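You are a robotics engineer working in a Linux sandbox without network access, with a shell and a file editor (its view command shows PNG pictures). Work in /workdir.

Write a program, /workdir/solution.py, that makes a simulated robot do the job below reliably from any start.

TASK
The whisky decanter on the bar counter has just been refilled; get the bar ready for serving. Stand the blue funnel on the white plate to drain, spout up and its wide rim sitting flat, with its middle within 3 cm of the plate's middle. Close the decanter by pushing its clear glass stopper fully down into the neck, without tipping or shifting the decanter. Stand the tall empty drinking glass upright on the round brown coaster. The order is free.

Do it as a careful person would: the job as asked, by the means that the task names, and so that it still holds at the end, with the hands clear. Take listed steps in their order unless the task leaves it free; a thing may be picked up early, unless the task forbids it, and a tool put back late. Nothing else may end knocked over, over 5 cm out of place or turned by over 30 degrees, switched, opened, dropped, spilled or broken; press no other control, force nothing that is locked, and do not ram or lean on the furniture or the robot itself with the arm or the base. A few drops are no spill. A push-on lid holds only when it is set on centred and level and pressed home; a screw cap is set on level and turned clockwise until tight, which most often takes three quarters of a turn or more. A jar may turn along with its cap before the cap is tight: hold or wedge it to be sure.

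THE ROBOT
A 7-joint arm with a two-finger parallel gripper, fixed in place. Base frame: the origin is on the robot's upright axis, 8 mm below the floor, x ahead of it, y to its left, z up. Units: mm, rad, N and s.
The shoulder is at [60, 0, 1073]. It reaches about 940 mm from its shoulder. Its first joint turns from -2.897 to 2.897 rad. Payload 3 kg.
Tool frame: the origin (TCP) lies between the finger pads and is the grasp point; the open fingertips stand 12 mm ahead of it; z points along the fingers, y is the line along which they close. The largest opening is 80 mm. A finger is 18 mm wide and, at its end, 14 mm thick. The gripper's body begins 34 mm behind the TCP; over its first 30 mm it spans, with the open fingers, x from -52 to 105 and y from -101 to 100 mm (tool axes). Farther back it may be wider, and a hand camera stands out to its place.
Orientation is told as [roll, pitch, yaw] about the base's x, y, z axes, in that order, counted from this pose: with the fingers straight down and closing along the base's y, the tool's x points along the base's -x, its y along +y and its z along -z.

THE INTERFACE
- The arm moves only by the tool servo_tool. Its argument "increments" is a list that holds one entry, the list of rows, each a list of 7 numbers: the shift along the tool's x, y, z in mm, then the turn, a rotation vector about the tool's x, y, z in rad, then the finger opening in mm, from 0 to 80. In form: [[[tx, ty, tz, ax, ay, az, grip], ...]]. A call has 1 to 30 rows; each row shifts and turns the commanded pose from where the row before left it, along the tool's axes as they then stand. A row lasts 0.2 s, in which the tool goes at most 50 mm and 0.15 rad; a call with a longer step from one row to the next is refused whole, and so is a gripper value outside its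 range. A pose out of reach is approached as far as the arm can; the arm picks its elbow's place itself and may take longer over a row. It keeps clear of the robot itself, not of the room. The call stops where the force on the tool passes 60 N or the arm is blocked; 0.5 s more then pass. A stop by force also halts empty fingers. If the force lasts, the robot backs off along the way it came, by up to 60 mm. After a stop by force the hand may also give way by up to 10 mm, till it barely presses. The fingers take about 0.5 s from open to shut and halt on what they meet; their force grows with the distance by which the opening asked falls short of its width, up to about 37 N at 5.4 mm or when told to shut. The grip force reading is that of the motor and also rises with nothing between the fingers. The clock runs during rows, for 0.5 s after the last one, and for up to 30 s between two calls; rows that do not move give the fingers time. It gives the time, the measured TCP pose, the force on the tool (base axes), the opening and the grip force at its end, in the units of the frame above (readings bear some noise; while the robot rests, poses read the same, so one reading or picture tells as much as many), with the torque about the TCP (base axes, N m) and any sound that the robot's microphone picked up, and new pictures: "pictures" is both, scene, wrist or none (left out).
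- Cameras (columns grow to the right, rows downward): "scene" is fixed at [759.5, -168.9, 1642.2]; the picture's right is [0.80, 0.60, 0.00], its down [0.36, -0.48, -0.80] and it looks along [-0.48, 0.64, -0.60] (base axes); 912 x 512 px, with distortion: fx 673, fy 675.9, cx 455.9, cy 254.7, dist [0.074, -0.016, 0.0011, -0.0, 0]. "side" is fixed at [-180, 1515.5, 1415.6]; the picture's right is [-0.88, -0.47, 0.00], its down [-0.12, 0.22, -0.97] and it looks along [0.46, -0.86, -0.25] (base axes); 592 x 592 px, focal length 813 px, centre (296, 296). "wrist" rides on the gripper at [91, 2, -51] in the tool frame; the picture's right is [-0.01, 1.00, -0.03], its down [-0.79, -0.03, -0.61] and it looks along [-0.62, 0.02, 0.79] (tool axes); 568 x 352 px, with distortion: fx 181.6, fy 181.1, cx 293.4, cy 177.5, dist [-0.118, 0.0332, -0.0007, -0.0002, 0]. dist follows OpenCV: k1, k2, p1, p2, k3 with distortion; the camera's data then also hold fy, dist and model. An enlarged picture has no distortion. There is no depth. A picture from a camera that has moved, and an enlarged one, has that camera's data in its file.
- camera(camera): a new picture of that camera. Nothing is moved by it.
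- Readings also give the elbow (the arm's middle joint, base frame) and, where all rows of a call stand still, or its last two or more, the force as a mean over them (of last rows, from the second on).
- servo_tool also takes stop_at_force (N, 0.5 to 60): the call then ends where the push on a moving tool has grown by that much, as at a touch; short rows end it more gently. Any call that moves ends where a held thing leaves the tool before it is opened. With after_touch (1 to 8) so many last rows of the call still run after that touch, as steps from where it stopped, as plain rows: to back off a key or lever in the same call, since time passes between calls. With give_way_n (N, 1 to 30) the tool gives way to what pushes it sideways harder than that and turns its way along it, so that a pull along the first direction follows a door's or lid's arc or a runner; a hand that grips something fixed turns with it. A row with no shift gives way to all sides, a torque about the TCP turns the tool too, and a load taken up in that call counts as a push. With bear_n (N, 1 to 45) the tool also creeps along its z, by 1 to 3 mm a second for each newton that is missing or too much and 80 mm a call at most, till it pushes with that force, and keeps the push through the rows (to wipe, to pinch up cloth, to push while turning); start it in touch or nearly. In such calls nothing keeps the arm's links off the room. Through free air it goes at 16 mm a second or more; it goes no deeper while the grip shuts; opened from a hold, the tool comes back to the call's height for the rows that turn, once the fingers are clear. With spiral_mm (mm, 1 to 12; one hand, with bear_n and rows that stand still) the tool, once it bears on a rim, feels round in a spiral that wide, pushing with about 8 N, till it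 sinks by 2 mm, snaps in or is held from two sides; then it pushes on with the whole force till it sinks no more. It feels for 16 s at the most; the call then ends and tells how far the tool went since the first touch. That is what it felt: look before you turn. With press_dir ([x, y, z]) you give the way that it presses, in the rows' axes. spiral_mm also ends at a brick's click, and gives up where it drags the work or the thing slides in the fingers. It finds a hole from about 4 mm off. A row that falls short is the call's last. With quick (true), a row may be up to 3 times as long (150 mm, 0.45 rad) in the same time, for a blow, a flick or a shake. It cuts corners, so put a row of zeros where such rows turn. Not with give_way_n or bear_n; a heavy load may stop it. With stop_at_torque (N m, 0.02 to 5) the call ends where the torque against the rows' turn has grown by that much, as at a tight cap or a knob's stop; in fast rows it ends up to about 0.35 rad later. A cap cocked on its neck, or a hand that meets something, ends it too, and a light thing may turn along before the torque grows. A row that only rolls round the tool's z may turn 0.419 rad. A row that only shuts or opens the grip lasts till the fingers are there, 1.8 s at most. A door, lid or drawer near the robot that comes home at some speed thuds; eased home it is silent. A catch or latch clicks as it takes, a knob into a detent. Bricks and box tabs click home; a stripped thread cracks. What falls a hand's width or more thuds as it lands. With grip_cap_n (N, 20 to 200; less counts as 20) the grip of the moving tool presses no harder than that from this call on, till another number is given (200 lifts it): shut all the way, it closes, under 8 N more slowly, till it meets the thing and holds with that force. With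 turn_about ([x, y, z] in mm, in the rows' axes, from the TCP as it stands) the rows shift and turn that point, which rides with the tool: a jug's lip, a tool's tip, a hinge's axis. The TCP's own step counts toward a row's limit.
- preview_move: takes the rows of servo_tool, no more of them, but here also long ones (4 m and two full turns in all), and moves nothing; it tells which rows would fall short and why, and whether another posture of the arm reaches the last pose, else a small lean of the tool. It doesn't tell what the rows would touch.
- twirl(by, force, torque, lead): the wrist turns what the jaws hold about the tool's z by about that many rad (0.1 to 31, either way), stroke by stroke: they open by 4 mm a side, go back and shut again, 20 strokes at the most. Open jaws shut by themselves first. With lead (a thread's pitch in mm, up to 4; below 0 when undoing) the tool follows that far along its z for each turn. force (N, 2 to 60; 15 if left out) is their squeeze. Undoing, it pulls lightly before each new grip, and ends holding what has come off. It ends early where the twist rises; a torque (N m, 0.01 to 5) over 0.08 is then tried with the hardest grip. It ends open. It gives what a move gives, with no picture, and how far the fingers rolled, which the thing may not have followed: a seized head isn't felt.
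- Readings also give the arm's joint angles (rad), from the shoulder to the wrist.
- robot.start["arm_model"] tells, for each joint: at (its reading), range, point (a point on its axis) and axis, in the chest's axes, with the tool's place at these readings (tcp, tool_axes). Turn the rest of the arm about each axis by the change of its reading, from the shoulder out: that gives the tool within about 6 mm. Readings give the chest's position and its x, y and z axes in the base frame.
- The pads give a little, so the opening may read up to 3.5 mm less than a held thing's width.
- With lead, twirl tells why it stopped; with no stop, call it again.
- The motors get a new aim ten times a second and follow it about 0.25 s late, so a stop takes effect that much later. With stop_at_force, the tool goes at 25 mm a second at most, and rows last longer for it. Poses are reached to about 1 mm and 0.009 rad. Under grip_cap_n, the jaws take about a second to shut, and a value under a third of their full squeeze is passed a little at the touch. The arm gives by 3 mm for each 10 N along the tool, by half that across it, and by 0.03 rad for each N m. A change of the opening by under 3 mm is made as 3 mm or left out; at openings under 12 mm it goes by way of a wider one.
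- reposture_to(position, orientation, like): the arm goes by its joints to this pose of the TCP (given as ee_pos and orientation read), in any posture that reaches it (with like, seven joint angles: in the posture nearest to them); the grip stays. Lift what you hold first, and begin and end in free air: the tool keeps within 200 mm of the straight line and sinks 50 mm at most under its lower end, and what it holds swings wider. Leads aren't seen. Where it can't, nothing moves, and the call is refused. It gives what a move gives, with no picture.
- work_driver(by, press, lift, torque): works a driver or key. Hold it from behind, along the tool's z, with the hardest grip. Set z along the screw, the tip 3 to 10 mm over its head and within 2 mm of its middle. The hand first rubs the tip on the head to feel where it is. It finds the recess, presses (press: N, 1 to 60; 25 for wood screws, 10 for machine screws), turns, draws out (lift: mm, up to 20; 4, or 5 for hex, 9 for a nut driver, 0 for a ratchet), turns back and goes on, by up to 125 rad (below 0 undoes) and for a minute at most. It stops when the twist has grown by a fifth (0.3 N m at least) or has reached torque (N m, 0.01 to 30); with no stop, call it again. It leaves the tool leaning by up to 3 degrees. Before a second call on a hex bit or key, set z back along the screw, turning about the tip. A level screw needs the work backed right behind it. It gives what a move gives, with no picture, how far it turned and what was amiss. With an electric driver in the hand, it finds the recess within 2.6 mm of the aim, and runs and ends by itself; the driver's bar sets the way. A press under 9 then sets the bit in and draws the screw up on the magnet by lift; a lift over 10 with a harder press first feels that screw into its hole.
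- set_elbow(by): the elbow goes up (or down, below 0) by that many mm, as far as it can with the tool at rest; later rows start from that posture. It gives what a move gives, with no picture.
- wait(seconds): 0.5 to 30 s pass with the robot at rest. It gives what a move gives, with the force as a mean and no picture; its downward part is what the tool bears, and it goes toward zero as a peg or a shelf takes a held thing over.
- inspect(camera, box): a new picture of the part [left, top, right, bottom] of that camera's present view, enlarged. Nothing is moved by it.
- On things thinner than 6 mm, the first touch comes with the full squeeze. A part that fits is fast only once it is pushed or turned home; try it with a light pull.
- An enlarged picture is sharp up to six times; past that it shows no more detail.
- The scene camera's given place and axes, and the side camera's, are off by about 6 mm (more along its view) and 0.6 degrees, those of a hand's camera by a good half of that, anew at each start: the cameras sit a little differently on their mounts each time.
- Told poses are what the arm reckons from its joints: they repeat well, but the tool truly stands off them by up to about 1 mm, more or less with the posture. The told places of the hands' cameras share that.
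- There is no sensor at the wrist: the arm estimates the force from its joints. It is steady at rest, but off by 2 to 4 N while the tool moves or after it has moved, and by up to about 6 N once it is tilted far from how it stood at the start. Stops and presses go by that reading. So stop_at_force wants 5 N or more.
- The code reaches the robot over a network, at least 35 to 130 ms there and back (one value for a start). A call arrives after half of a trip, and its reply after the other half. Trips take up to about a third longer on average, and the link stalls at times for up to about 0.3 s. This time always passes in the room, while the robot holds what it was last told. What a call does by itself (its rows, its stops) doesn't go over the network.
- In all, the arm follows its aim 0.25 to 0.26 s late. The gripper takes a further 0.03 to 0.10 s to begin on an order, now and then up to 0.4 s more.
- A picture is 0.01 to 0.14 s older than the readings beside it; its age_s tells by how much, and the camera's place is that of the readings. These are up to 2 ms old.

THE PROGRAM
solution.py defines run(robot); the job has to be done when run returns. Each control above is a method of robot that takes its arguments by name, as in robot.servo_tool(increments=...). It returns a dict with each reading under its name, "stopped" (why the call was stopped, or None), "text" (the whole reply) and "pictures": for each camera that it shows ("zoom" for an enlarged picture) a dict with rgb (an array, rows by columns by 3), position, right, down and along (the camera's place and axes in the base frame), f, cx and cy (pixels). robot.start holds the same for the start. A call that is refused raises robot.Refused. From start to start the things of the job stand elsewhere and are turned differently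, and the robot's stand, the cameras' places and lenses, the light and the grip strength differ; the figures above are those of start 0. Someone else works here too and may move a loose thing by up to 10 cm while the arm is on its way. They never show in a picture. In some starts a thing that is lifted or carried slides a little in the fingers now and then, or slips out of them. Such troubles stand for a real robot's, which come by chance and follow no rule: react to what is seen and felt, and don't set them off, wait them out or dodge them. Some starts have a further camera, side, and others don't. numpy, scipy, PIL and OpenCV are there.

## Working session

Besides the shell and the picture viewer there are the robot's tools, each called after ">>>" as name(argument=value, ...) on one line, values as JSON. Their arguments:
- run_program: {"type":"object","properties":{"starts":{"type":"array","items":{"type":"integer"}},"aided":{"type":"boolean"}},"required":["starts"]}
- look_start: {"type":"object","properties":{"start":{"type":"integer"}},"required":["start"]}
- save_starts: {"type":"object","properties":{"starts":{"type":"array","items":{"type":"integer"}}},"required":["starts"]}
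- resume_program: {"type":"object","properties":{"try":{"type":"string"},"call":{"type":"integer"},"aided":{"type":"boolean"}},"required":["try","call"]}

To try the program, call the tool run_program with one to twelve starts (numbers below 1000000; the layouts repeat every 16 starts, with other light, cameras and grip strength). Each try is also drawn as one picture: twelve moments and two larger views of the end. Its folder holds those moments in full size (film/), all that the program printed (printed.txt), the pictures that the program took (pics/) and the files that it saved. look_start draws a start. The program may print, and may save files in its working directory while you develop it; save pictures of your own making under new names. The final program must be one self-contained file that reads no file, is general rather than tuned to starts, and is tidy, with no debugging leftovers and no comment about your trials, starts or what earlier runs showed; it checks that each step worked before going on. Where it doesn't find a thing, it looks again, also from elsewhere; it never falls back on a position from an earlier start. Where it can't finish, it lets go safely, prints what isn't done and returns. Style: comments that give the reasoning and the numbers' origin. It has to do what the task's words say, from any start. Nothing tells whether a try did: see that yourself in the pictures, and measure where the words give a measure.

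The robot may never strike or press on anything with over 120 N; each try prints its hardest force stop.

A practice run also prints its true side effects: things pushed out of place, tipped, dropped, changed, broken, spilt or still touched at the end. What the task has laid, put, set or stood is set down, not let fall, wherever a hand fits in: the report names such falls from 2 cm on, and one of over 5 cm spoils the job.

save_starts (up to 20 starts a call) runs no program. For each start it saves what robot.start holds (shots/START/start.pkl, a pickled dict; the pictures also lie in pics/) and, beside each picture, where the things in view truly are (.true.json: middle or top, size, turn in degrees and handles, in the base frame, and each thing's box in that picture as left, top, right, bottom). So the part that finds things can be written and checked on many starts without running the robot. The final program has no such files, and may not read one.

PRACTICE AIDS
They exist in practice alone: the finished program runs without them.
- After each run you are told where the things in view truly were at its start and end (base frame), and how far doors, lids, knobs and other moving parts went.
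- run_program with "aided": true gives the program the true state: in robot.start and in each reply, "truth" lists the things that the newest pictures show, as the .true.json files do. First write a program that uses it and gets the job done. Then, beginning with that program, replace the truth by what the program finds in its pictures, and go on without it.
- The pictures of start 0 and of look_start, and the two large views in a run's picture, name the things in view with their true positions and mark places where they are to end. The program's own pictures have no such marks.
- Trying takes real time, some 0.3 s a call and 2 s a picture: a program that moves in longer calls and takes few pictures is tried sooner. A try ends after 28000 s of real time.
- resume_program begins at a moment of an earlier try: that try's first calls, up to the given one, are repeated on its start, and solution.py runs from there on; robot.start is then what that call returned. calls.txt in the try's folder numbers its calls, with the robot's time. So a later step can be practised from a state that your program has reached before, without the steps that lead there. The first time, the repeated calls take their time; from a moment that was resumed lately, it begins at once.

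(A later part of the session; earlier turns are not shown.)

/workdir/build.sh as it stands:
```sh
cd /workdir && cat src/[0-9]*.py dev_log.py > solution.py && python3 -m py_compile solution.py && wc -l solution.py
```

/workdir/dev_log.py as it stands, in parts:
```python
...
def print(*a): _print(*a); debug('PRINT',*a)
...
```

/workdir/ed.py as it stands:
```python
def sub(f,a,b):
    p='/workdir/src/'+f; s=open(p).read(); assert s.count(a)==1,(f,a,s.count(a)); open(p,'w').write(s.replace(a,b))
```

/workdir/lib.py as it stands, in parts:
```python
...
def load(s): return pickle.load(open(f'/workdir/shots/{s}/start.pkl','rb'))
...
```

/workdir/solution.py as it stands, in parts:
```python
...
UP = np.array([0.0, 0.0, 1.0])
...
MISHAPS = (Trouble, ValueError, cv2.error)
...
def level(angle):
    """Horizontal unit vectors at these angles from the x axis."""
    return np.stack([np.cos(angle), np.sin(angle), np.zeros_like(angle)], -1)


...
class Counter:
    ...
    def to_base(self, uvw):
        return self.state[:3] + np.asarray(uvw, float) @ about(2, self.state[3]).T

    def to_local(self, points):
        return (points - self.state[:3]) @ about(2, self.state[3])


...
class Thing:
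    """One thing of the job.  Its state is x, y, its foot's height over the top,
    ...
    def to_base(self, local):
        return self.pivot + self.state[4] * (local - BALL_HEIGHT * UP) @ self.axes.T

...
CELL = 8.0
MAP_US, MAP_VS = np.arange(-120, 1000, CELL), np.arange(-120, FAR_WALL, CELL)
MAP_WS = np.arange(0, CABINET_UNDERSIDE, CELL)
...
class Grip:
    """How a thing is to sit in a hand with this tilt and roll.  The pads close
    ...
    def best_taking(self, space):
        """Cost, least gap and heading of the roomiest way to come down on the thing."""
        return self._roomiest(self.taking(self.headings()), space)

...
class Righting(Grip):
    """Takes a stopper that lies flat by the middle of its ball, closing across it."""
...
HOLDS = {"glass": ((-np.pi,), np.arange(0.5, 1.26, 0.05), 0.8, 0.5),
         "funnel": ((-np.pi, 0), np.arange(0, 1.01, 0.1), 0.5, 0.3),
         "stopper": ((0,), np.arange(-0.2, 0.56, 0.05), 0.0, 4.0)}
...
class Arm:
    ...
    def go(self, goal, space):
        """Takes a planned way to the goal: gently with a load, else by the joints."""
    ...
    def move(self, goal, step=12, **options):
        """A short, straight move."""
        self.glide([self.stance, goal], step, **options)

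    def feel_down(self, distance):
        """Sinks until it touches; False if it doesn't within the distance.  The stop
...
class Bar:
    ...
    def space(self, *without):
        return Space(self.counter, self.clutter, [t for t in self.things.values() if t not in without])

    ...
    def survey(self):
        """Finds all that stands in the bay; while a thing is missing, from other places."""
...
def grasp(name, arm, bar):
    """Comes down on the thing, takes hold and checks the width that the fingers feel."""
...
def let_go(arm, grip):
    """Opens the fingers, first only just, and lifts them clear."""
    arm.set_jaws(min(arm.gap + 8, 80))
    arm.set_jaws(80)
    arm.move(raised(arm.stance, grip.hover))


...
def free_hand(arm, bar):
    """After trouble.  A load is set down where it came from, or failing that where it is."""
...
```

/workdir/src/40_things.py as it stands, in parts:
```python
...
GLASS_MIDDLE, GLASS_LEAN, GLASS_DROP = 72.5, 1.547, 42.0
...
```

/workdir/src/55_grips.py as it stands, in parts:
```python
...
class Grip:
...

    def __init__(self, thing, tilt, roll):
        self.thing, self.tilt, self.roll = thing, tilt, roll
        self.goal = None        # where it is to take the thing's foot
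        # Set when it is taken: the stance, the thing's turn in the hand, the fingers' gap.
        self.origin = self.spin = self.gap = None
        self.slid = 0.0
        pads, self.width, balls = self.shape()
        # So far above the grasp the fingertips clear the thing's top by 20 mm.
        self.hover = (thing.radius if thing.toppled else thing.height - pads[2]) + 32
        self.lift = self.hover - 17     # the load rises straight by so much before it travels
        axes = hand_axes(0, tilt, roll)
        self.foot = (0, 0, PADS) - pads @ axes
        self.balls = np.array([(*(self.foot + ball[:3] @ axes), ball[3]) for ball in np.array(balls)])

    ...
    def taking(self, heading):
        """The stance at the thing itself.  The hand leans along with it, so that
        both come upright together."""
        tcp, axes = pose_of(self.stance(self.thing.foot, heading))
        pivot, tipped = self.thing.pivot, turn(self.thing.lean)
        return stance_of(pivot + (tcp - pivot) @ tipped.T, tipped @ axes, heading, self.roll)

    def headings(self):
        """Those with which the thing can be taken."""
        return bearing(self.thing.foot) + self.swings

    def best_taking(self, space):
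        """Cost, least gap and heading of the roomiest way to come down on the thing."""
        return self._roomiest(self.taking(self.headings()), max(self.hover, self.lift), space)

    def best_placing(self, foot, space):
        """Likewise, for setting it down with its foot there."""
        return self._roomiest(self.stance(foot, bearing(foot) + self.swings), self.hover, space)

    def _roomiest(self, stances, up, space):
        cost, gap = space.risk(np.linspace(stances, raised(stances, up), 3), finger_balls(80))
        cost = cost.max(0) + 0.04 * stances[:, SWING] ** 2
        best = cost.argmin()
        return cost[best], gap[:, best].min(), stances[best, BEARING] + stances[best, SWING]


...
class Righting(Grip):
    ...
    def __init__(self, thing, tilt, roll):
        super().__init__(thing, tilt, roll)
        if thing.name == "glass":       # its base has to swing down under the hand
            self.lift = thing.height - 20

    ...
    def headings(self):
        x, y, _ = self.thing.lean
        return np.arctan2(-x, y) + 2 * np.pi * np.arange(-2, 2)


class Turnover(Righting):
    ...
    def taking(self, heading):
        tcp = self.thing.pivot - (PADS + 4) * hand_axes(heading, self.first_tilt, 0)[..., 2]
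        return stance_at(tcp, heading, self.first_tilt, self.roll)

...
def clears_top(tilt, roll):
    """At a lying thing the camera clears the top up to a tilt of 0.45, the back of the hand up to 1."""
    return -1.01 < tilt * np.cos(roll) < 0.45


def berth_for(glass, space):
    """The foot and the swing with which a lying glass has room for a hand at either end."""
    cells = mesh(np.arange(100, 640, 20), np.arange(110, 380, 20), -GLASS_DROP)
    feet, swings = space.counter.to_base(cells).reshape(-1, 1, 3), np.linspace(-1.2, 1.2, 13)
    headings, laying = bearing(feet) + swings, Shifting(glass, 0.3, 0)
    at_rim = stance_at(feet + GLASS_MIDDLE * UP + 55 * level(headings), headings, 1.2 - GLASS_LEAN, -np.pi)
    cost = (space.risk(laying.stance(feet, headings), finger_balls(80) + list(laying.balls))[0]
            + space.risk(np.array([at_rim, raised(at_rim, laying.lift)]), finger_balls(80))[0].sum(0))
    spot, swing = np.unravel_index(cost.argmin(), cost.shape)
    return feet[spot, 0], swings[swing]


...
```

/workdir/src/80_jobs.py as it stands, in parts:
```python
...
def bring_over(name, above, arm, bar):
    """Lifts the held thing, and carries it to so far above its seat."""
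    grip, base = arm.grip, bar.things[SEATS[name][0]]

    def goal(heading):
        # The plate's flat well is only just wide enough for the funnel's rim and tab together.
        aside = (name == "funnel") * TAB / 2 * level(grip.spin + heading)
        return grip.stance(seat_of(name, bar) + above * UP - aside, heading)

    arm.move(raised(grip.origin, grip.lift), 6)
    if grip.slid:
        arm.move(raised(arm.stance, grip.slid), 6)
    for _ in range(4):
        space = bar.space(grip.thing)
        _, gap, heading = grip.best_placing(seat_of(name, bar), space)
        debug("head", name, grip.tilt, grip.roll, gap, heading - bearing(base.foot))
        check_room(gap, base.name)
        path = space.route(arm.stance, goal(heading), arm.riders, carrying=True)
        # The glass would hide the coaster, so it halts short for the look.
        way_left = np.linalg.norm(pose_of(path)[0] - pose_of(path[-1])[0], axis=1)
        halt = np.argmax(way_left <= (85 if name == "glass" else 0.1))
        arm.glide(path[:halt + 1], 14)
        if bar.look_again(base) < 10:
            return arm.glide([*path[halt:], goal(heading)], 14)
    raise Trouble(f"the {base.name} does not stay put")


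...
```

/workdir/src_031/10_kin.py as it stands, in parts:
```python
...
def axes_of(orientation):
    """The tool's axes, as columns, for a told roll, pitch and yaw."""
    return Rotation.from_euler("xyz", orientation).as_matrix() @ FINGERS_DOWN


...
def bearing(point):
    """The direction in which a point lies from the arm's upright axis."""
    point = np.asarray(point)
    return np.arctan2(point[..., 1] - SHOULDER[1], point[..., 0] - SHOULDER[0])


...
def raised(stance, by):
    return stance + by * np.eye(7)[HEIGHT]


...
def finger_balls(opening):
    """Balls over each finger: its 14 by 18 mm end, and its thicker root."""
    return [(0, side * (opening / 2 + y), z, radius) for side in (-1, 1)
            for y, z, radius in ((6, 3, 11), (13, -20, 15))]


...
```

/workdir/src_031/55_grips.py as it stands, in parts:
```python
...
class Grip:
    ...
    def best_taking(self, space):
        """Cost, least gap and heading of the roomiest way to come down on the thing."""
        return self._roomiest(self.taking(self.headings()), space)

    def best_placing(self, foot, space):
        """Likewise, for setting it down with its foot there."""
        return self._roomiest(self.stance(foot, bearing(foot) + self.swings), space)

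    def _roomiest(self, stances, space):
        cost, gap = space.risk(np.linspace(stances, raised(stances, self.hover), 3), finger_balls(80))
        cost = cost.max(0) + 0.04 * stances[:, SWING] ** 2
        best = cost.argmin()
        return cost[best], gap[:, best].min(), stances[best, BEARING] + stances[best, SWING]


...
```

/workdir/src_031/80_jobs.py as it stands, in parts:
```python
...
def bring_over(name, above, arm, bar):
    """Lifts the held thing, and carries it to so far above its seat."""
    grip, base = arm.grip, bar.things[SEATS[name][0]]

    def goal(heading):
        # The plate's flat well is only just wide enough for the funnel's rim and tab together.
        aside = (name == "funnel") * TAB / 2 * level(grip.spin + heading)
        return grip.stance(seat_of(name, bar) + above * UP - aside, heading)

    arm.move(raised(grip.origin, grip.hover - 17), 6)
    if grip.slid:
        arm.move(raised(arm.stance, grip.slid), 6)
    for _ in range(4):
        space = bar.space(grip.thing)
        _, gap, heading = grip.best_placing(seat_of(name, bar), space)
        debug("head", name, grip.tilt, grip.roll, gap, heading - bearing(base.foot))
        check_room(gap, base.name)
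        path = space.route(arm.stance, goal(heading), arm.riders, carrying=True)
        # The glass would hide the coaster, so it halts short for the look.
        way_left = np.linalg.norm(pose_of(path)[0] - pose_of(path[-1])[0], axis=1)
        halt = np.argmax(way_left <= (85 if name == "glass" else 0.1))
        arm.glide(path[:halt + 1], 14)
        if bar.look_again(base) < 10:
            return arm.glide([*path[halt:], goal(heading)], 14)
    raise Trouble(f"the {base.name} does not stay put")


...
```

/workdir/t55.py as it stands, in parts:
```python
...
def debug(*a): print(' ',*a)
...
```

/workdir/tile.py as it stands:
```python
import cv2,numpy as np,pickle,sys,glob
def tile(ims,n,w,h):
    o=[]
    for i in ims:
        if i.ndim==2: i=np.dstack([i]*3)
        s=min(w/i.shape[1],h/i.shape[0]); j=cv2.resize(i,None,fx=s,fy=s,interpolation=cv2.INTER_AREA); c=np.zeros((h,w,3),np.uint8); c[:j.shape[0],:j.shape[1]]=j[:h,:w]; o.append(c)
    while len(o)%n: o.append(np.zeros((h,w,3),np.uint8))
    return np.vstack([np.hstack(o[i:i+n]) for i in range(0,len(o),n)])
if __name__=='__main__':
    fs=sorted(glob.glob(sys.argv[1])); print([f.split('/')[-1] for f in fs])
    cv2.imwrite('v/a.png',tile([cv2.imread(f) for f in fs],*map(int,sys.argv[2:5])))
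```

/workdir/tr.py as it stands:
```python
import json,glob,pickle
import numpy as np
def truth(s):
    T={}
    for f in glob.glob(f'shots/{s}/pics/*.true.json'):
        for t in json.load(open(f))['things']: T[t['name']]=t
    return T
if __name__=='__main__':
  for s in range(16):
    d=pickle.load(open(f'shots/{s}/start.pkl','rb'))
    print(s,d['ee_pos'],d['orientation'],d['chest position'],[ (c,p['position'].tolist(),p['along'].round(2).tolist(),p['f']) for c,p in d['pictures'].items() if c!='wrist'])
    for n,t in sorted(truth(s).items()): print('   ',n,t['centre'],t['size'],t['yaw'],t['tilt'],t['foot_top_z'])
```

View /workdir/v/a.png

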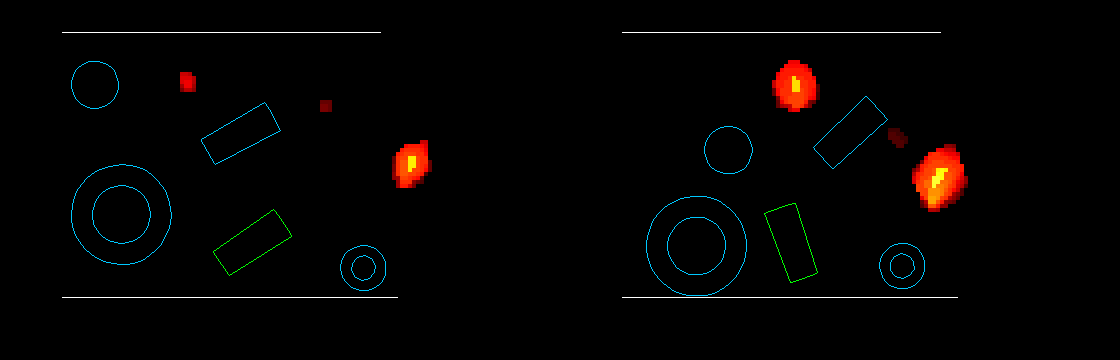

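```bash
cd /workdir && python3 - <<'EOF'
from ed import sub
f='55_grips.py'
sub(f,'''        self.lift = self.hover - 17     # the load rises straight by so much before it travels
''','')
sub(f,'''    def __init__(self, thing, tilt, roll):
        super().__init__(thing, tilt, roll)
        if thing.name == "glass":       # its base has to swing down under the hand
            self.lift = thing.height - 20

''','')
sub(f,'np.linspace(stances, raised(stances, up), 3), finger_balls(80))','np.linspace(stances, raised(stances, self.hover), 3), finger_balls(80))')
sub(f,'def _roomiest(self, stances, up, space):','def _roomiest(self, stances, space):')
sub(f,'self._roomiest(self.taking(self.headings()), max(self.hover, self.lift), space)','self._roomiest(self.taking(self.headings()), space)')
sub(f,'bearing(foot) + self.swings), self.hover, space)','bearing(foot) + self.swings), space)')
sub(f,'laying.lift','laying.hover')
sub(f,'np.arange(110, 380, 20)','np.arange(150, 380, 20)')
sub(f,'np.arange(100, 640, 20)','np.arange(150, 600, 20)')
sub(f,'''    """The foot and the swing with which a lying glass has room for a hand at either end."""''','''    """A foot, well off the top's edges, and a swing that leave room for a hand at both its ends."""''')
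sub('80_jobs.py','raised(grip.origin, grip.lift)','raised(grip.origin, grip.hover - 17)')
EOF
sed -i 's/g\.lift/g.hover-17/' t56.py; python3 t56.py 043_start52 044_start50; sh build.sh
```

```text
043_start52 Righting tilt 1.15 roll 0.0 take 0.2/40 place 0.5/17 [ 66. 427.   7.] [-1.17 -0.   -0.4  -0.  ] hover gap 39
   route gap 34, top 169
044_start50 Shifting tilt 0.40 roll -3.1 take 0.7/14 place 0.2/35 [390. 170. -42.] [-0.97  0.    0.4  -3.14] hover gap 31
   route gap 21, top 64
044_start50 Righting tilt 0.95 roll 0.0 take 0.1/37 place 0.0/50 [213. 295.   7.] [-0.55 -0.   -0.6  -0.  ] hover gap 37
   route gap 33, top 169
1871 solution.py
```

>>> resume_program(try="035_start225", call=39, aided=true)

```text
start 225: the program ran to its end; ended at 576 s after 267 calls; force stops 0; side effects: none; picture: runs/045_start225/film.png
truly, at the start (base frame, mm): funnel middle [386.0, 506.0, 968.0], turned 76.0 degrees; side plate middle [130.0, 543.0, 915.0], turned -27.0 degrees; crystal decanter middle [541.0, 448.0, 1009.0], turned 42.0 degrees; highball glass middle [272.0, 745.0, 978.0], turned 170.0 degrees; coaster middle [114.0, 755.0, 909.0], turned -28.0 degrees; decanter stopper middle [480.0, 646.0, 943.0], turned -3.0 degrees
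truly, at the end (base frame, mm): funnel middle [130.0, 544.0, 974.0], turned 106.0 degrees; side plate middle [130.0, 543.0, 915.0], turned -27.0 degrees; crystal decanter middle [541.0, 448.0, 1009.0], turned 42.0 degrees; highball glass middle [126.0, 755.0, 985.0], turned 17.0 degrees; coaster middle [114.0, 755.0, 909.0], turned -28.0 degrees; decanter stopper middle [541.0, 448.0, 1128.0], turned -6.0 degrees
truly, parts that move: left bar cabinet drawer slides from 0 (shut) to 408 (open) mm: 52.2 at the start, 52.2 to 52.2 on the way, 52.2 at the end
Looking again, because the stopper slipped out of the fingers.
The bar is ready.
```

View /workdir/runs/045_start225/film.png

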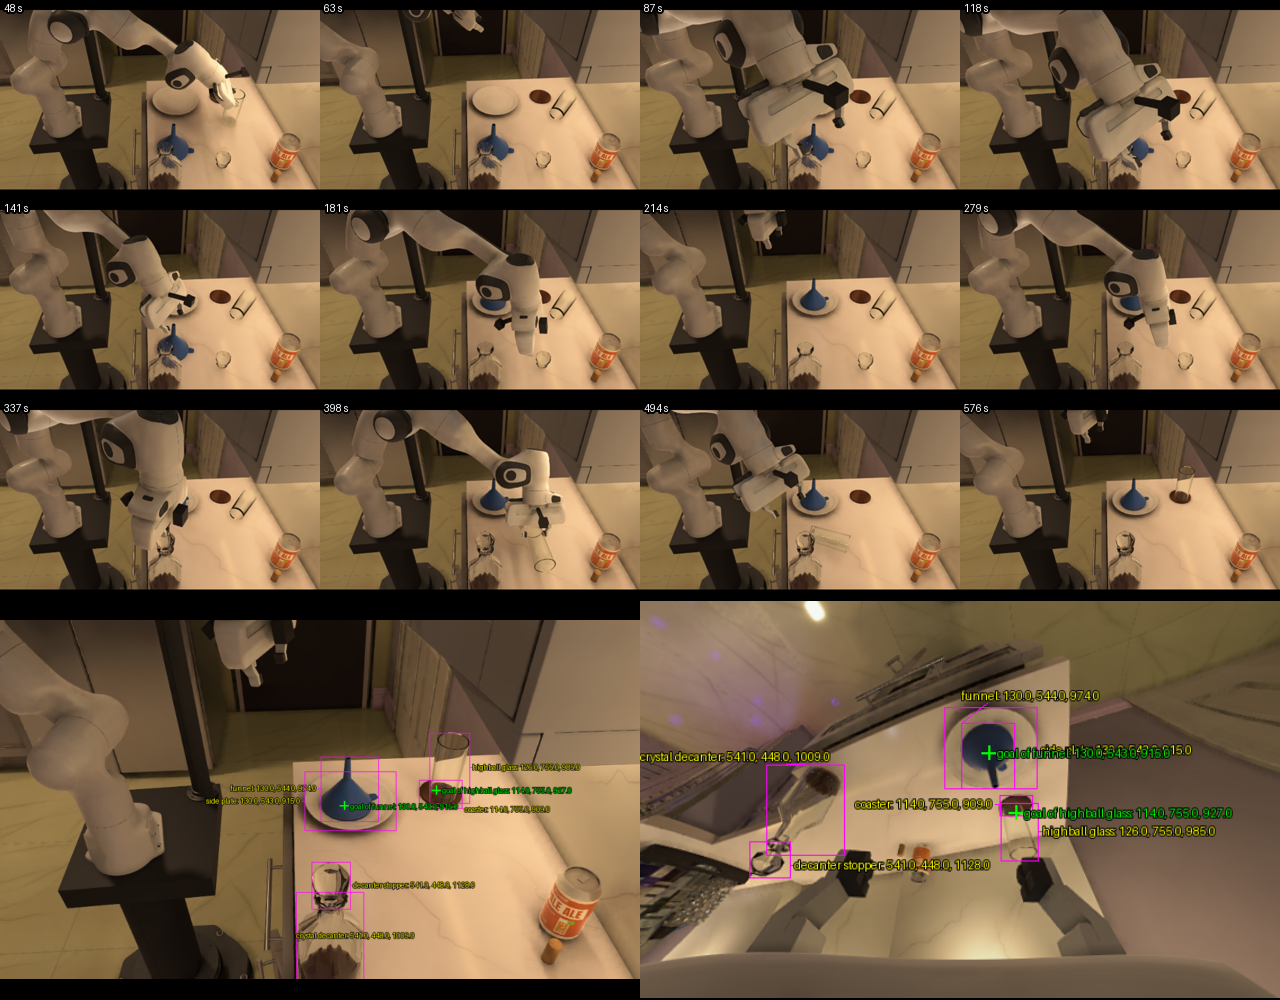

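```bash
cd /workdir && cat > t57.py <<'EOF'
from lib import *
d=sys.argv[1];L=pickle.load(open(f'runs/{d}/log.pkl','rb'));last=None
for l in open(f'runs/{d}/debug.txt'):
    if any(k in l for k in('head glass','lay glass','close glass','close coaster','wide','PRINT','cpu')): print(l.strip()[:110])
for i,(n,kw,r) in enumerate(L):
    if 'ee_pos' not in r: continue
    for t in r.get('truth') or []:
        if t['name']=='highball glass':
            c=np.r_[t['centre'],t['tilt']]
            if last is None or abs(c-last).max()>1: A=axes_of(r['orientation']);print(i,c,'rel',((c[:3]-r['ee_pos'])@A).round(),r['finger_gap'],r['force']);last=c
EOF
python3 t57.py 045_start225
```

```text
[45] lay glass [-1.1 -1.1] 197.88 197.88 138.35
[71] PRINT Looking again, because the stopper slipped out of the fingers.
[115] lay glass [-1.1 -1.1] 193.58 193.58 140.12
[148] head glass 0.50 -3.14 34.27 -5.28 Shifting 0.00
[152] close glass 0.48 [-0.5 -0.5  0. ]
[215] lay glass [-1.4  0.7] 126.78 126.78 94.92
[215] head glass 1.20 -3.14 39.68 0.01 Righting -1.60
[220] close glass 0.64 [0.  0.5 0. ]
[225] head glass 1.20 -3.14 22.19 -1.52
[229] close coaster 0.20 [-6.  1.  0.]
[232] wide coaster 1.00 [-2.1  1.3  0. ]
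[263] PRINT The bar is ready.
[263] cpu 83
0 [210. 819. 936.  89.] rel [-11. 126. 465.] 80.1 [0.9, 2.5, 1.4]
157 [210. 819. 966.  89.] rel [51. -0. 30.] 58.5 [1.5, 2.0, 0.8]
158 [270. 719. 970.  88.] rel [50. -0. 30.] 58.5 [1.5, 2.6, 1.3]
159 [328. 609. 974.  89.] rel [50. -1. 31.] 58.5 [0.8, 1.3, 2.6]
160 [325. 547. 972.  89.] rel [50. -0. 30.] 58.5 [1.5, 0.8, 1.8]
162 [355. 532. 970.  89.] rel [50. -1. 30.] 58.5 [2.1, 0.0, 2.7]
163 [413. 575. 974.  89.] rel [50. -0. 30.] 58.5 [1.3, -0.6, 0.7]
164 [452. 638. 979.  89.] rel [51. -1. 31.] 58.5 [1.5, 2.3, 0.6]
166 [433. 632. 974.  89.] rel [51. -0. 31.] 58.5 [0.4, 1.7, -0.6]
167 [367. 555. 961.  89.] rel [50.  0. 30.] 58.5 [1.0, 2.1, 0.0]
168 [367. 555. 963.  89.] rel [50.  0. 30.] 58.5 [1.2, 1.1, 1.4]
169 [367. 556. 936.  89.] rel [51. -1. 30.] 58.5 [0.0, 2.8, 1.0]
225 [367. 556. 981.  89.] rel [-52.  -1.  29.] 64.7 [1.4, 2.3, 1.5]
226 [292. 650. 981.  74.] rel [-53.  -1.  28.] 64.7 [1.1, 0.4, 0.0]
227 [240. 726. 983.  44.] rel [-50.  -1.  34.] 64.7 [2.2, 2.0, 0.5]
228 [ 187.  764. 1012.   13.] rel [-50.   0.  34.] 64.7 [1.2, 2.1, -0.5]
233 [ 121.  755. 1014.    4.] rel [-51.  -0.  33.] 64.7 [2.1, 0.5, 1.4]
234 [120. 755. 987.   4.] rel [-50.  -0.  33.] 64.7 [0.1, 1.7, 3.1]
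236 [126. 755. 985.   0.] rel [-50.  -0.  39.] 72.5 [0.0, 1.4, 2.7]
```

```bash
cd /workdir && cat > dev_lay2.py <<'EOF'

# ---- practice only: lay the glass on its side, then do the job
_serve=serve
def serve(arm,bar):
    bar.survey();r=np.random.default_rng(abs(int(arm.robot.start['ee_pos'][0]*10)))
    t=bar.things['glass'];sp=bar.space(t)
    for k in range(1500):
        a=r.uniform(0,6.28) if k%150==0 else a
        L=Thing('glass',bar.counter,t.foot+r.uniform(20,100)*level(a)+r.uniform(-50,50,3),-GLASS_DROP);L.state[5:]=GLASS_LEAN*np.cross(UP,level(a))[:2]
        p=bar.counter.to_local(L.to_base(np.outer([10,50,95,135],UP)))
        if ndimage.map_coordinates(sp.field,[(x-l[0])/CELL for x,l in zip(p.T,(MAP_US,MAP_VS,MAP_WS))],order=1).min()<42: continue
        tilt,roll=r.uniform(.6,1.25),r.choice([0,-np.pi])
        if not clears_top(tilt-GLASS_LEAN,roll): continue
        g=Righting(L,tilt,roll);_,gap,h=g.best_taking(sp)
        if gap>14 and Grip(t,tilt,roll).best_taking(sp)[1]>14: break
    else: print('no way');return _serve(arm,bar)
    print('lay dir',round(np.degrees(a-bar.counter.state[3])%360),bar.counter.to_local(L.foot).round())
    old=HOLDS['glass'];HOLDS['glass']=((roll,),[tilt],tilt,0)
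    try:
        grasp('glass',arm,bar);arm.move(raised(arm.grip.origin,30),6);arm.go(raised(g.taking(h),45),sp);arm.feel_down(60);let_go(arm,g)
    except MISHAPS as e: print('prelude:',e);free_hand(arm,bar)
    HOLDS['glass']=old;bar.things['glass']=L
    return _serve(arm,bar)
EOF
sh build.sh && cat dev_lay2.py >> solution.py
```

```text
1871 solution.py
```

>>> run_program(starts=[228,48,51,55,57,60], aided=true)

```text
start 228: the program ran to its end; ended at 408 s after 191 calls; force stops 0; side effects: none; picture: runs/046_start228/film.png
truly, at the start (base frame, mm): funnel middle [341.0, 499.0, 973.0], turned -25.0 degrees; side plate middle [172.0, 657.0, 921.0], turned -24.0 degrees; crystal decanter middle [450.0, 246.0, 1014.0], turned -34.0 degrees; highball glass middle [446.0, 611.0, 983.0], turned -48.0 degrees; coaster middle [314.0, 882.0, 914.0], turned -92.0 degrees; whisky tumbler middle [357.0, 728.0, 1448.0], turned -34.0 degrees; whisky tumbler middle [440.0, 650.0, 1448.0], turned -49.0 degrees; whisky tumbler middle [275.0, 810.0, 1448.0], turned -51.0 degrees
truly, at the end (base frame, mm): funnel middle [172.0, 660.0, 979.0], turned 1.0 degrees; side plate middle [172.0, 657.0, 921.0], turned -24.0 degrees; crystal decanter middle [450.0, 246.0, 1014.0], turned -34.0 degrees; highball glass middle [316.0, 896.0, 990.0], turned -41.0 degrees; coaster middle [315.0, 884.0, 914.0], turned -92.0 degrees; whisky tumbler middle [357.0, 728.0, 1448.0], turned -34.0 degrees; decanter stopper middle [450.0, 246.0, 1134.0], turned -51.0 degrees; whisky tumbler middle [275.0, 810.0, 1448.0], turned -51.0 degrees; whisky tumbler middle [440.0, 650.0, 1448.0], turned -49.0 degrees
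truly, parts that move: left bar cabinet drawer slides from 0 (shut) to 408 (open) mm: 0 at the start, 0 to 0 on the way, 0 at the end
lay dir 15 [360. 340. -42.]
The bar is ready.

start 48: the program ran to its end; ended at 407 s after 202 calls; force stops 0; side effects: none; picture: runs/046_start48/film.png
truly, at the start (base frame, mm): funnel middle [325.0, 342.0, 985.0], turned -136.0 degrees; side plate middle [244.0, 553.0, 932.0], turned 112.0 degrees; crystal decanter middle [447.0, 209.0, 1026.0], turned -73.0 degrees; highball glass middle [479.0, 551.0, 995.0], turned -47.0 degrees; coaster middle [576.0, 670.0, 926.0], turned 151.0 degrees
truly, at the end (base frame, mm): funnel middle [244.0, 555.0, 991.0], turned -94.0 degrees; side plate middle [244.0, 553.0, 932.0], turned 112.0 degrees; crystal decanter middle [447.0, 209.0, 1026.0], turned -73.0 degrees; highball glass middle [566.0, 663.0, 1002.0], turned -38.0 degrees; coaster middle [576.0, 670.0, 926.0], turned 151.0 degrees; decanter stopper middle [447.0, 209.0, 1145.0], turned 3.0 degrees
truly, parts that move: left bar cabinet drawer slides from 0 (shut) to 408 (open) mm: 0 at the start, 0 to 0 on the way, 0 at the end; middle bar cabinet drawer slides from 0 (shut) to 334 (open) mm: 0 at the start, 0 to 0 on the way, 0 at the end
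lay dir 6 [349. 336. -42.]
The bar is ready.

start 51: the program ran to its end; ended at 721 s after 379 calls; force stops 0; side effects: tall glass tipped; picture: runs/046_start51/film.png
truly, at the start (base frame, mm): funnel middle [410.0, 299.0, 976.0], turned -24.0 degrees; side plate middle [237.0, 559.0, 923.0], turned 32.0 degrees; crystal decanter middle [498.0, 171.0, 1017.0], turned -140.0 degrees; highball glass middle [487.0, 546.0, 986.0], turned 135.0 degrees; coaster middle [344.0, 742.0, 917.0], turned -161.0 degrees
truly, at the end (base frame, mm): funnel middle [238.0, 560.0, 982.0], turned 38.0 degrees; side plate middle [237.0, 559.0, 923.0], turned 32.0 degrees; crystal decanter middle [498.0, 171.0, 1017.0], turned -140.0 degrees; highball glass middle [118.0, 1423.0, 29.0], turned -133.0 degrees; coaster middle [344.0, 742.0, 917.0], turned -161.0 degrees; decanter stopper middle [498.0, 171.0, 1136.0], turned -56.0 degrees
truly, parts that move: left bar cabinet drawer slides from 0 (shut) to 408 (open) mm: 0 at the start, 0 to 0 on the way, 0 at the end
lay dir 173 [308. 288. -42.]
Looking again, because the glass is no longer where it was.
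Looking again, because the glass slipped out of the fingers.
Not found: glass
Not done: the glass is not in its place at the coaster.

start 55: the program ran to its end; ended at 399 s after 185 calls; force stops 0; side effects: none; picture: runs/046_start55/film.png
truly, at the start (base frame, mm): funnel middle [424.0, 349.0, 968.0], turned -130.0 degrees; side plate middle [257.0, 519.0, 915.0], turned 101.0 degrees; crystal decanter middle [523.0, 220.0, 1009.0], turned -138.0 degrees; highball glass middle [471.0, 554.0, 978.0], turned 37.0 degrees; coaster middle [391.0, 790.0, 909.0], turned 167.0 degrees; whisky tumbler middle [662.0, 420.0, 1443.0], turned -42.0 degrees
truly, at the end (base frame, mm): funnel middle [259.0, 520.0, 974.0], turned -90.0 degrees; side plate middle [257.0, 519.0, 915.0], turned 101.0 degrees; crystal decanter middle [524.0, 220.0, 1009.0], turned -138.0 degrees; highball glass middle [391.0, 792.0, 985.0], turned 70.0 degrees; coaster middle [391.0, 790.0, 909.0], turned 167.0 degrees
truly, parts that move: left bar cabinet drawer slides from 0 (shut) to 408 (open) mm: 0 at the start, 0 to 0 on the way, 0 at the end
lay dir 288 [304. 254. -42.]
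The bar is ready.

start 57: the program ran to its end; ended at 421 s after 202 calls; force stops 0; side effects: none; picture: runs/046_start57/film.png
truly, at the start (base frame, mm): funnel middle [501.0, 88.0, 971.0], turned -162.0 degrees; side plate middle [457.0, 367.0, 919.0], turned 137.0 degrees; crystal decanter middle [635.0, -28.0, 1012.0], turned -170.0 degrees; highball glass middle [698.0, 228.0, 981.0], turned -176.0 degrees; coaster middle [657.0, 557.0, 912.0], turned 17.0 degrees; whisky tumbler middle [788.0, 181.0, 1446.0], turned -49.0 degrees
truly, at the end (base frame, mm): funnel middle [458.0, 369.0, 977.0], turned -117.0 degrees; side plate middle [457.0, 367.0, 919.0], turned 137.0 degrees; crystal decanter middle [636.0, -27.0, 1012.0], turned -170.0 degrees; highball glass middle [663.0, 558.0, 988.0], turned -156.0 degrees; coaster middle [657.0, 557.0, 912.0], turned 17.0 degrees; decanter stopper middle [636.0, -27.0, 1132.0], turned 110.0 degrees
truly, parts that move: left bar cabinet drawer slides from 0 (shut) to 408 (open) mm: 0 at the start, 0 to 0 on the way, 0 at the end
lay dir 352 [319. 292. -42.]
The bar is ready.

start 60: the program ran to its end; ended at 473 s after 231 calls; force stops 0; side effects: none; picture: runs/046_start60/film.png
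truly, at the start (base frame, mm): funnel middle [514.0, 135.0, 985.0], turned 114.0 degrees; side plate middle [587.0, 384.0, 933.0], turned -146.0 degrees; crystal decanter middle [533.0, -53.0, 1027.0], turned 65.0 degrees; highball glass middle [740.0, 183.0, 996.0], turned 86.0 degrees; coaster middle [864.0, 290.0, 926.0], turned -170.0 degrees
truly, at the end (base frame, mm): funnel middle [587.0, 384.0, 992.0], turned 149.0 degrees; side plate middle [587.0, 384.0, 933.0], turned -146.0 degrees; crystal decanter middle [533.0, -53.0, 1027.0], turned 65.0 degrees; highball glass middle [861.0, 289.0, 1003.0], turned 96.0 degrees; coaster middle [864.0, 290.0, 926.0], turned -170.0 degrees; decanter stopper middle [533.0, -53.0, 1146.0], turned -69.0 degrees; whisky tumbler middle [783.0, 313.0, 1460.0], turned -80.0 degrees
truly, parts that move: left bar cabinet drawer slides from 0 (shut) to 408 (open) mm: 0 at the start, 0 to 0 on the way, 0 at the end
lay dir 330 [331. 322. -42.]
The bar is ready.
```

```bash
cd /workdir && cp final_031.py solution.py; for s in 228 48 51 55 57 60; do echo == $s; grep "head glass.*\(Right\|Shift\)\|lay glass\|PRINT" runs/046_start$s/debug.txt | cut -c1-100; done; grep ERR runs/046_start228/debug.txt
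```

```text
== 228
[24] PRINT lay dir 15 [360. 340. -42.]
[90] lay glass [0.8 1.4] 177.08 128.07 177.08
[140] head glass 0.90 0 12.54 -1.50 Righting -1.60
[191] PRINT The bar is ready.
== 48
[27] PRINT lay dir 6 [349. 336. -42.]
[97] lay glass [1.1 1.1] 194.56 141.32 194.56
[147] head glass 1.15 0 28.08 -1.69 Righting -1.60
[202] PRINT The bar is ready.
== 51
[26] PRINT lay dir 173 [308. 288. -42.]
[87] lay glass [-1.3 -0.8] 141.50 141.50 111.51
[141] head glass 0.95 0 41.13 1.21 Righting -1.60
[150] PRINT Looking again, because the glass is no longer where it was.
[192] lay glass [-0.9 -1.3] 135.32 135.32 105.96
[192] head glass 0.90 0 37.55 1.58 Righting -1.60
[201] PRINT Looking again, because the glass slipped out of the fingers.
[242] lay glass [-1.1 -1.1] 149.16 149.16 103.17
[242] head glass 0.80 0 32.92 1.36 Righting -1.60
[300] lay glass [ 0.7 -1.4] 18.03 15.98 18.03
[337] lay glass [-0.8 -1.3] 15.76 15.76 12.94
[378] lay glass [ 1.4 -0.6] 10.63 8.71 10.63
[378] PRINT Not found: glass
[379] PRINT Not done: the glass is not in its place at the coaster.
== 55
[26] PRINT lay dir 288 [304. 254. -42.]
[86] lay glass [ 1.3 -0.8] 181.18 111.58 181.18
[138] head glass 0.95 0 17.41 3.17 Righting -1.60
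[185] PRINT The bar is ready.
== 57
[29] PRINT lay dir 352 [319. 292. -42.]
[95] lay glass [1.4 0.7] 133.93 100.41 133.93
[156] head glass 0.90 0 26.03 -1.47 Righting -1.60
[202] PRINT The bar is ready.
== 60
[25] PRINT lay dir 330 [331. 322. -42.]
[92] lay glass [ 1.4 -0.7] 171.73 119.96 171.73
[145] head glass 1.15 -3.14 41.07 -2.35 Righting -1.60
[231] PRINT The bar is ready.
[24] ERR dz -2.0 co 3.4 pl 2.2 fu 1.5 gl 2.5 de 1.8 st 1.7
[68] ERR dz -2.0 co 3.5 pl 2.2 fu 1.5 de 1.8 st 1.9
[189] ERR dz -2.0 co 3.2 pl 2.2 fu 2.1 gl 3.2 de 1.4 st 1.8
```

```bash
cd /workdir && ls && cat final.sh build.sh && wc -l src/* && python3 t57.py 046_start51 | tail -120
```

```text
__pycache__
base0.py
build.sh
cache
cam.py
dev_deaf.py
dev_edge.py
dev_fit1.py
dev_fit2.py
dev_lay.py
dev_lay2.py
dev_log.py
dev_noside.py
dev_topple.py
ed.py
ev.py
exp1.py
final.sh
final_029.py
final_031.py
lg.py
lib.py
mont.py
only_glass.py
pics
probe.py
rep.py
room.py
runs
scores.py
shots
slides.py
solution.py
src
src_013
src_016
src_019
src_021
src_031
st.py
start0
t1.py
t10.py
t11.py
t12.py
t13.py
t14.py
t15.py
t2.py
t20.py
t21.py
t22.py
t23.py
t24.py
t25.py
t26.py
t27.py
t28.py
t29.py
t3.py
t30.py
t31.py
t32.py
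t33.py
t34.py
t35.py
t36.py
t4.py
t40.py
t41.py
t42.py
t43.py
t5.py
t50.py
t51.py
t51a.log
t51b.log
t52.py
t53.py
t54.py
t55.py
t56.py
t57.py
t6.py
t7.py
t8.py
t9.py
tabs
tile.py
tl.py
tr.py
v
cd /workdir && cat src/[0-9]*.py | grep -v '^\s*debug' | python3 -c "import sys;print(sys.stdin.read().rstrip())" > solution.py && python3 -m py_compile solution.py && wc -l solution.py && ! grep -n "debug\|truth\|open(" solution.py
cd /workdir && cat src/[0-9]*.py dev_log.py > solution.py && python3 -m py_compile solution.py && wc -l solution.py
   55 src/00_head.py
  138 src/10_kin.py
   90 src/20_view.py
  129 src/30_counter.py
  392 src/40_things.py
   60 src/45_clutter.py
  110 src/50_plan.py
  206 src/55_grips.py
  213 src/60_robot.py
  189 src/70_bar.py
  250 src/80_jobs.py
 1832 total
[26] PRINT lay dir 173 [308. 288. -42.]
[26] head glass 0.99 0.00 61.10 -0.08 Grip -1.60
[29] close glass 0.61 [1.5 4.  0. ]
[32] wide glass 0.41 [-1.  2.  0.]
[87] lay glass [-1.3 -0.8] 141.50 141.50 111.51
[141] head glass 0.95 0 41.13 1.21 Righting -1.60
[146] close glass 0.11 [-10.  -6.   0.]
[149] wide glass 0.58 [129.9 -57.    0. ]
[150] close glass 0.19 [4.  8.5 0. ]
[150] PRINT Looking again, because the glass is no longer where it was.
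[192] lay glass [-0.9 -1.3] 135.32 135.32 105.96
[192] head glass 0.90 0 37.55 1.58 Righting -1.60
[195] close glass 0.35 [-1. -1.  0.]
[200] head glass 0.90 0 32.44 0.24
[201] PRINT Looking again, because the glass slipped out of the fingers.
[242] lay glass [-1.1 -1.1] 149.16 149.16 103.17
[242] head glass 0.80 0 32.92 1.36 Righting -1.60
[245] close glass 0.44 [-1. -2.  0.]
[250] head glass 0.80 0 34.33 0.00
[255] close coaster 0.75 [-2.  -2.5  0. ]
[300] lay glass [ 0.7 -1.4] 18.03 15.98 18.03
[337] lay glass [-0.8 -1.3] 15.76 15.76 12.94
[378] lay glass [ 1.4 -0.6] 10.63 8.71 10.63
[378] PRINT Not found: glass
[379] PRINT Not done: the glass is not in its place at the coaster.
[379] cpu 165
0 [487. 546. 986.   0.] rel [-434.  125.  317.] 80.0 [0.0, 0.0, 0.0]
36 [489. 545. 986.   0.] rel [46. -0. 38.] 65.0 [0.8, 0.3, 4.4]
37 [ 488.  546. 1015.    0.] rel [47.  0. 37.] 65.0 [0.1, -0.4, -1.0]
38 [ 391.  499. 1017.   27.] rel [46.  1. 38.] 65.0 [0.0, 3.0, 1.4]
39 [ 331.  454. 1002.   55.] rel [46.  1. 37.] 65.0 [0.7, 0.8, -2.0]
40 [376. 488. 992.  74.] rel [45.  1. 38.] 65.0 [0.1, 0.8, -1.2]
41 [477. 560. 987.  86.] rel [44.  0. 39.] 65.0 [-0.1, -0.3, -0.5]
42 [477. 558. 944.  89.] rel [45.  2. 38.] 65.0 [2.1, 1.0, 2.2]
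145 [504. 624. 944.  89.] rel [-26. -55.  72.] 79.7 [1.2, 0.6, 0.5]
200 [503. 623. 990.  89.] rel [39.  1. 41.] 64.6 [-0.6, 0.2, -1.3]
201 [454. 586. 944.  89.] rel [ -4. -28.  75.] 0.0 [1.1, 0.3, 1.5]
250 [452. 590. 966.  66.] rel [16. -0. 59.] 65.0 [-1.3, 0.2, -1.1]
251 [397. 464. 975.  57.] rel [20.  0. 57.] 65.0 [0.9, 1.6, 1.0]
252 [360. 422. 991.  32.] rel [23. -0. 56.] 65.0 [-0.6, 0.1, 0.0]
253 [ 416.  512. 1011.    5.] rel [23. -0. 55.] 65.0 [-2.5, -0.2, -1.0]
254 [ 385.  674. 1020.    9.] rel [24. -0. 55.] 65.0 [0.7, -0.2, -0.2]
256 [ 351.  758. 1025.   17.] rel [23.  0. 56.] 65.0 [-0.9, -0.1, 0.0]
257 [351. 756. 997.  17.] rel [24. -1. 56.] 65.0 [-0.3, -0.1, 3.0]
259 [ 333. 1128.   71.   56.] rel [451. 150. 945.] 73.0 [-1.3, 0.3, 2.3]
260 [ 117. 1422.   29.   89.] rel [ 343.  456. 1116.] 80.0 [-1.4, 0.3, 2.4]
```

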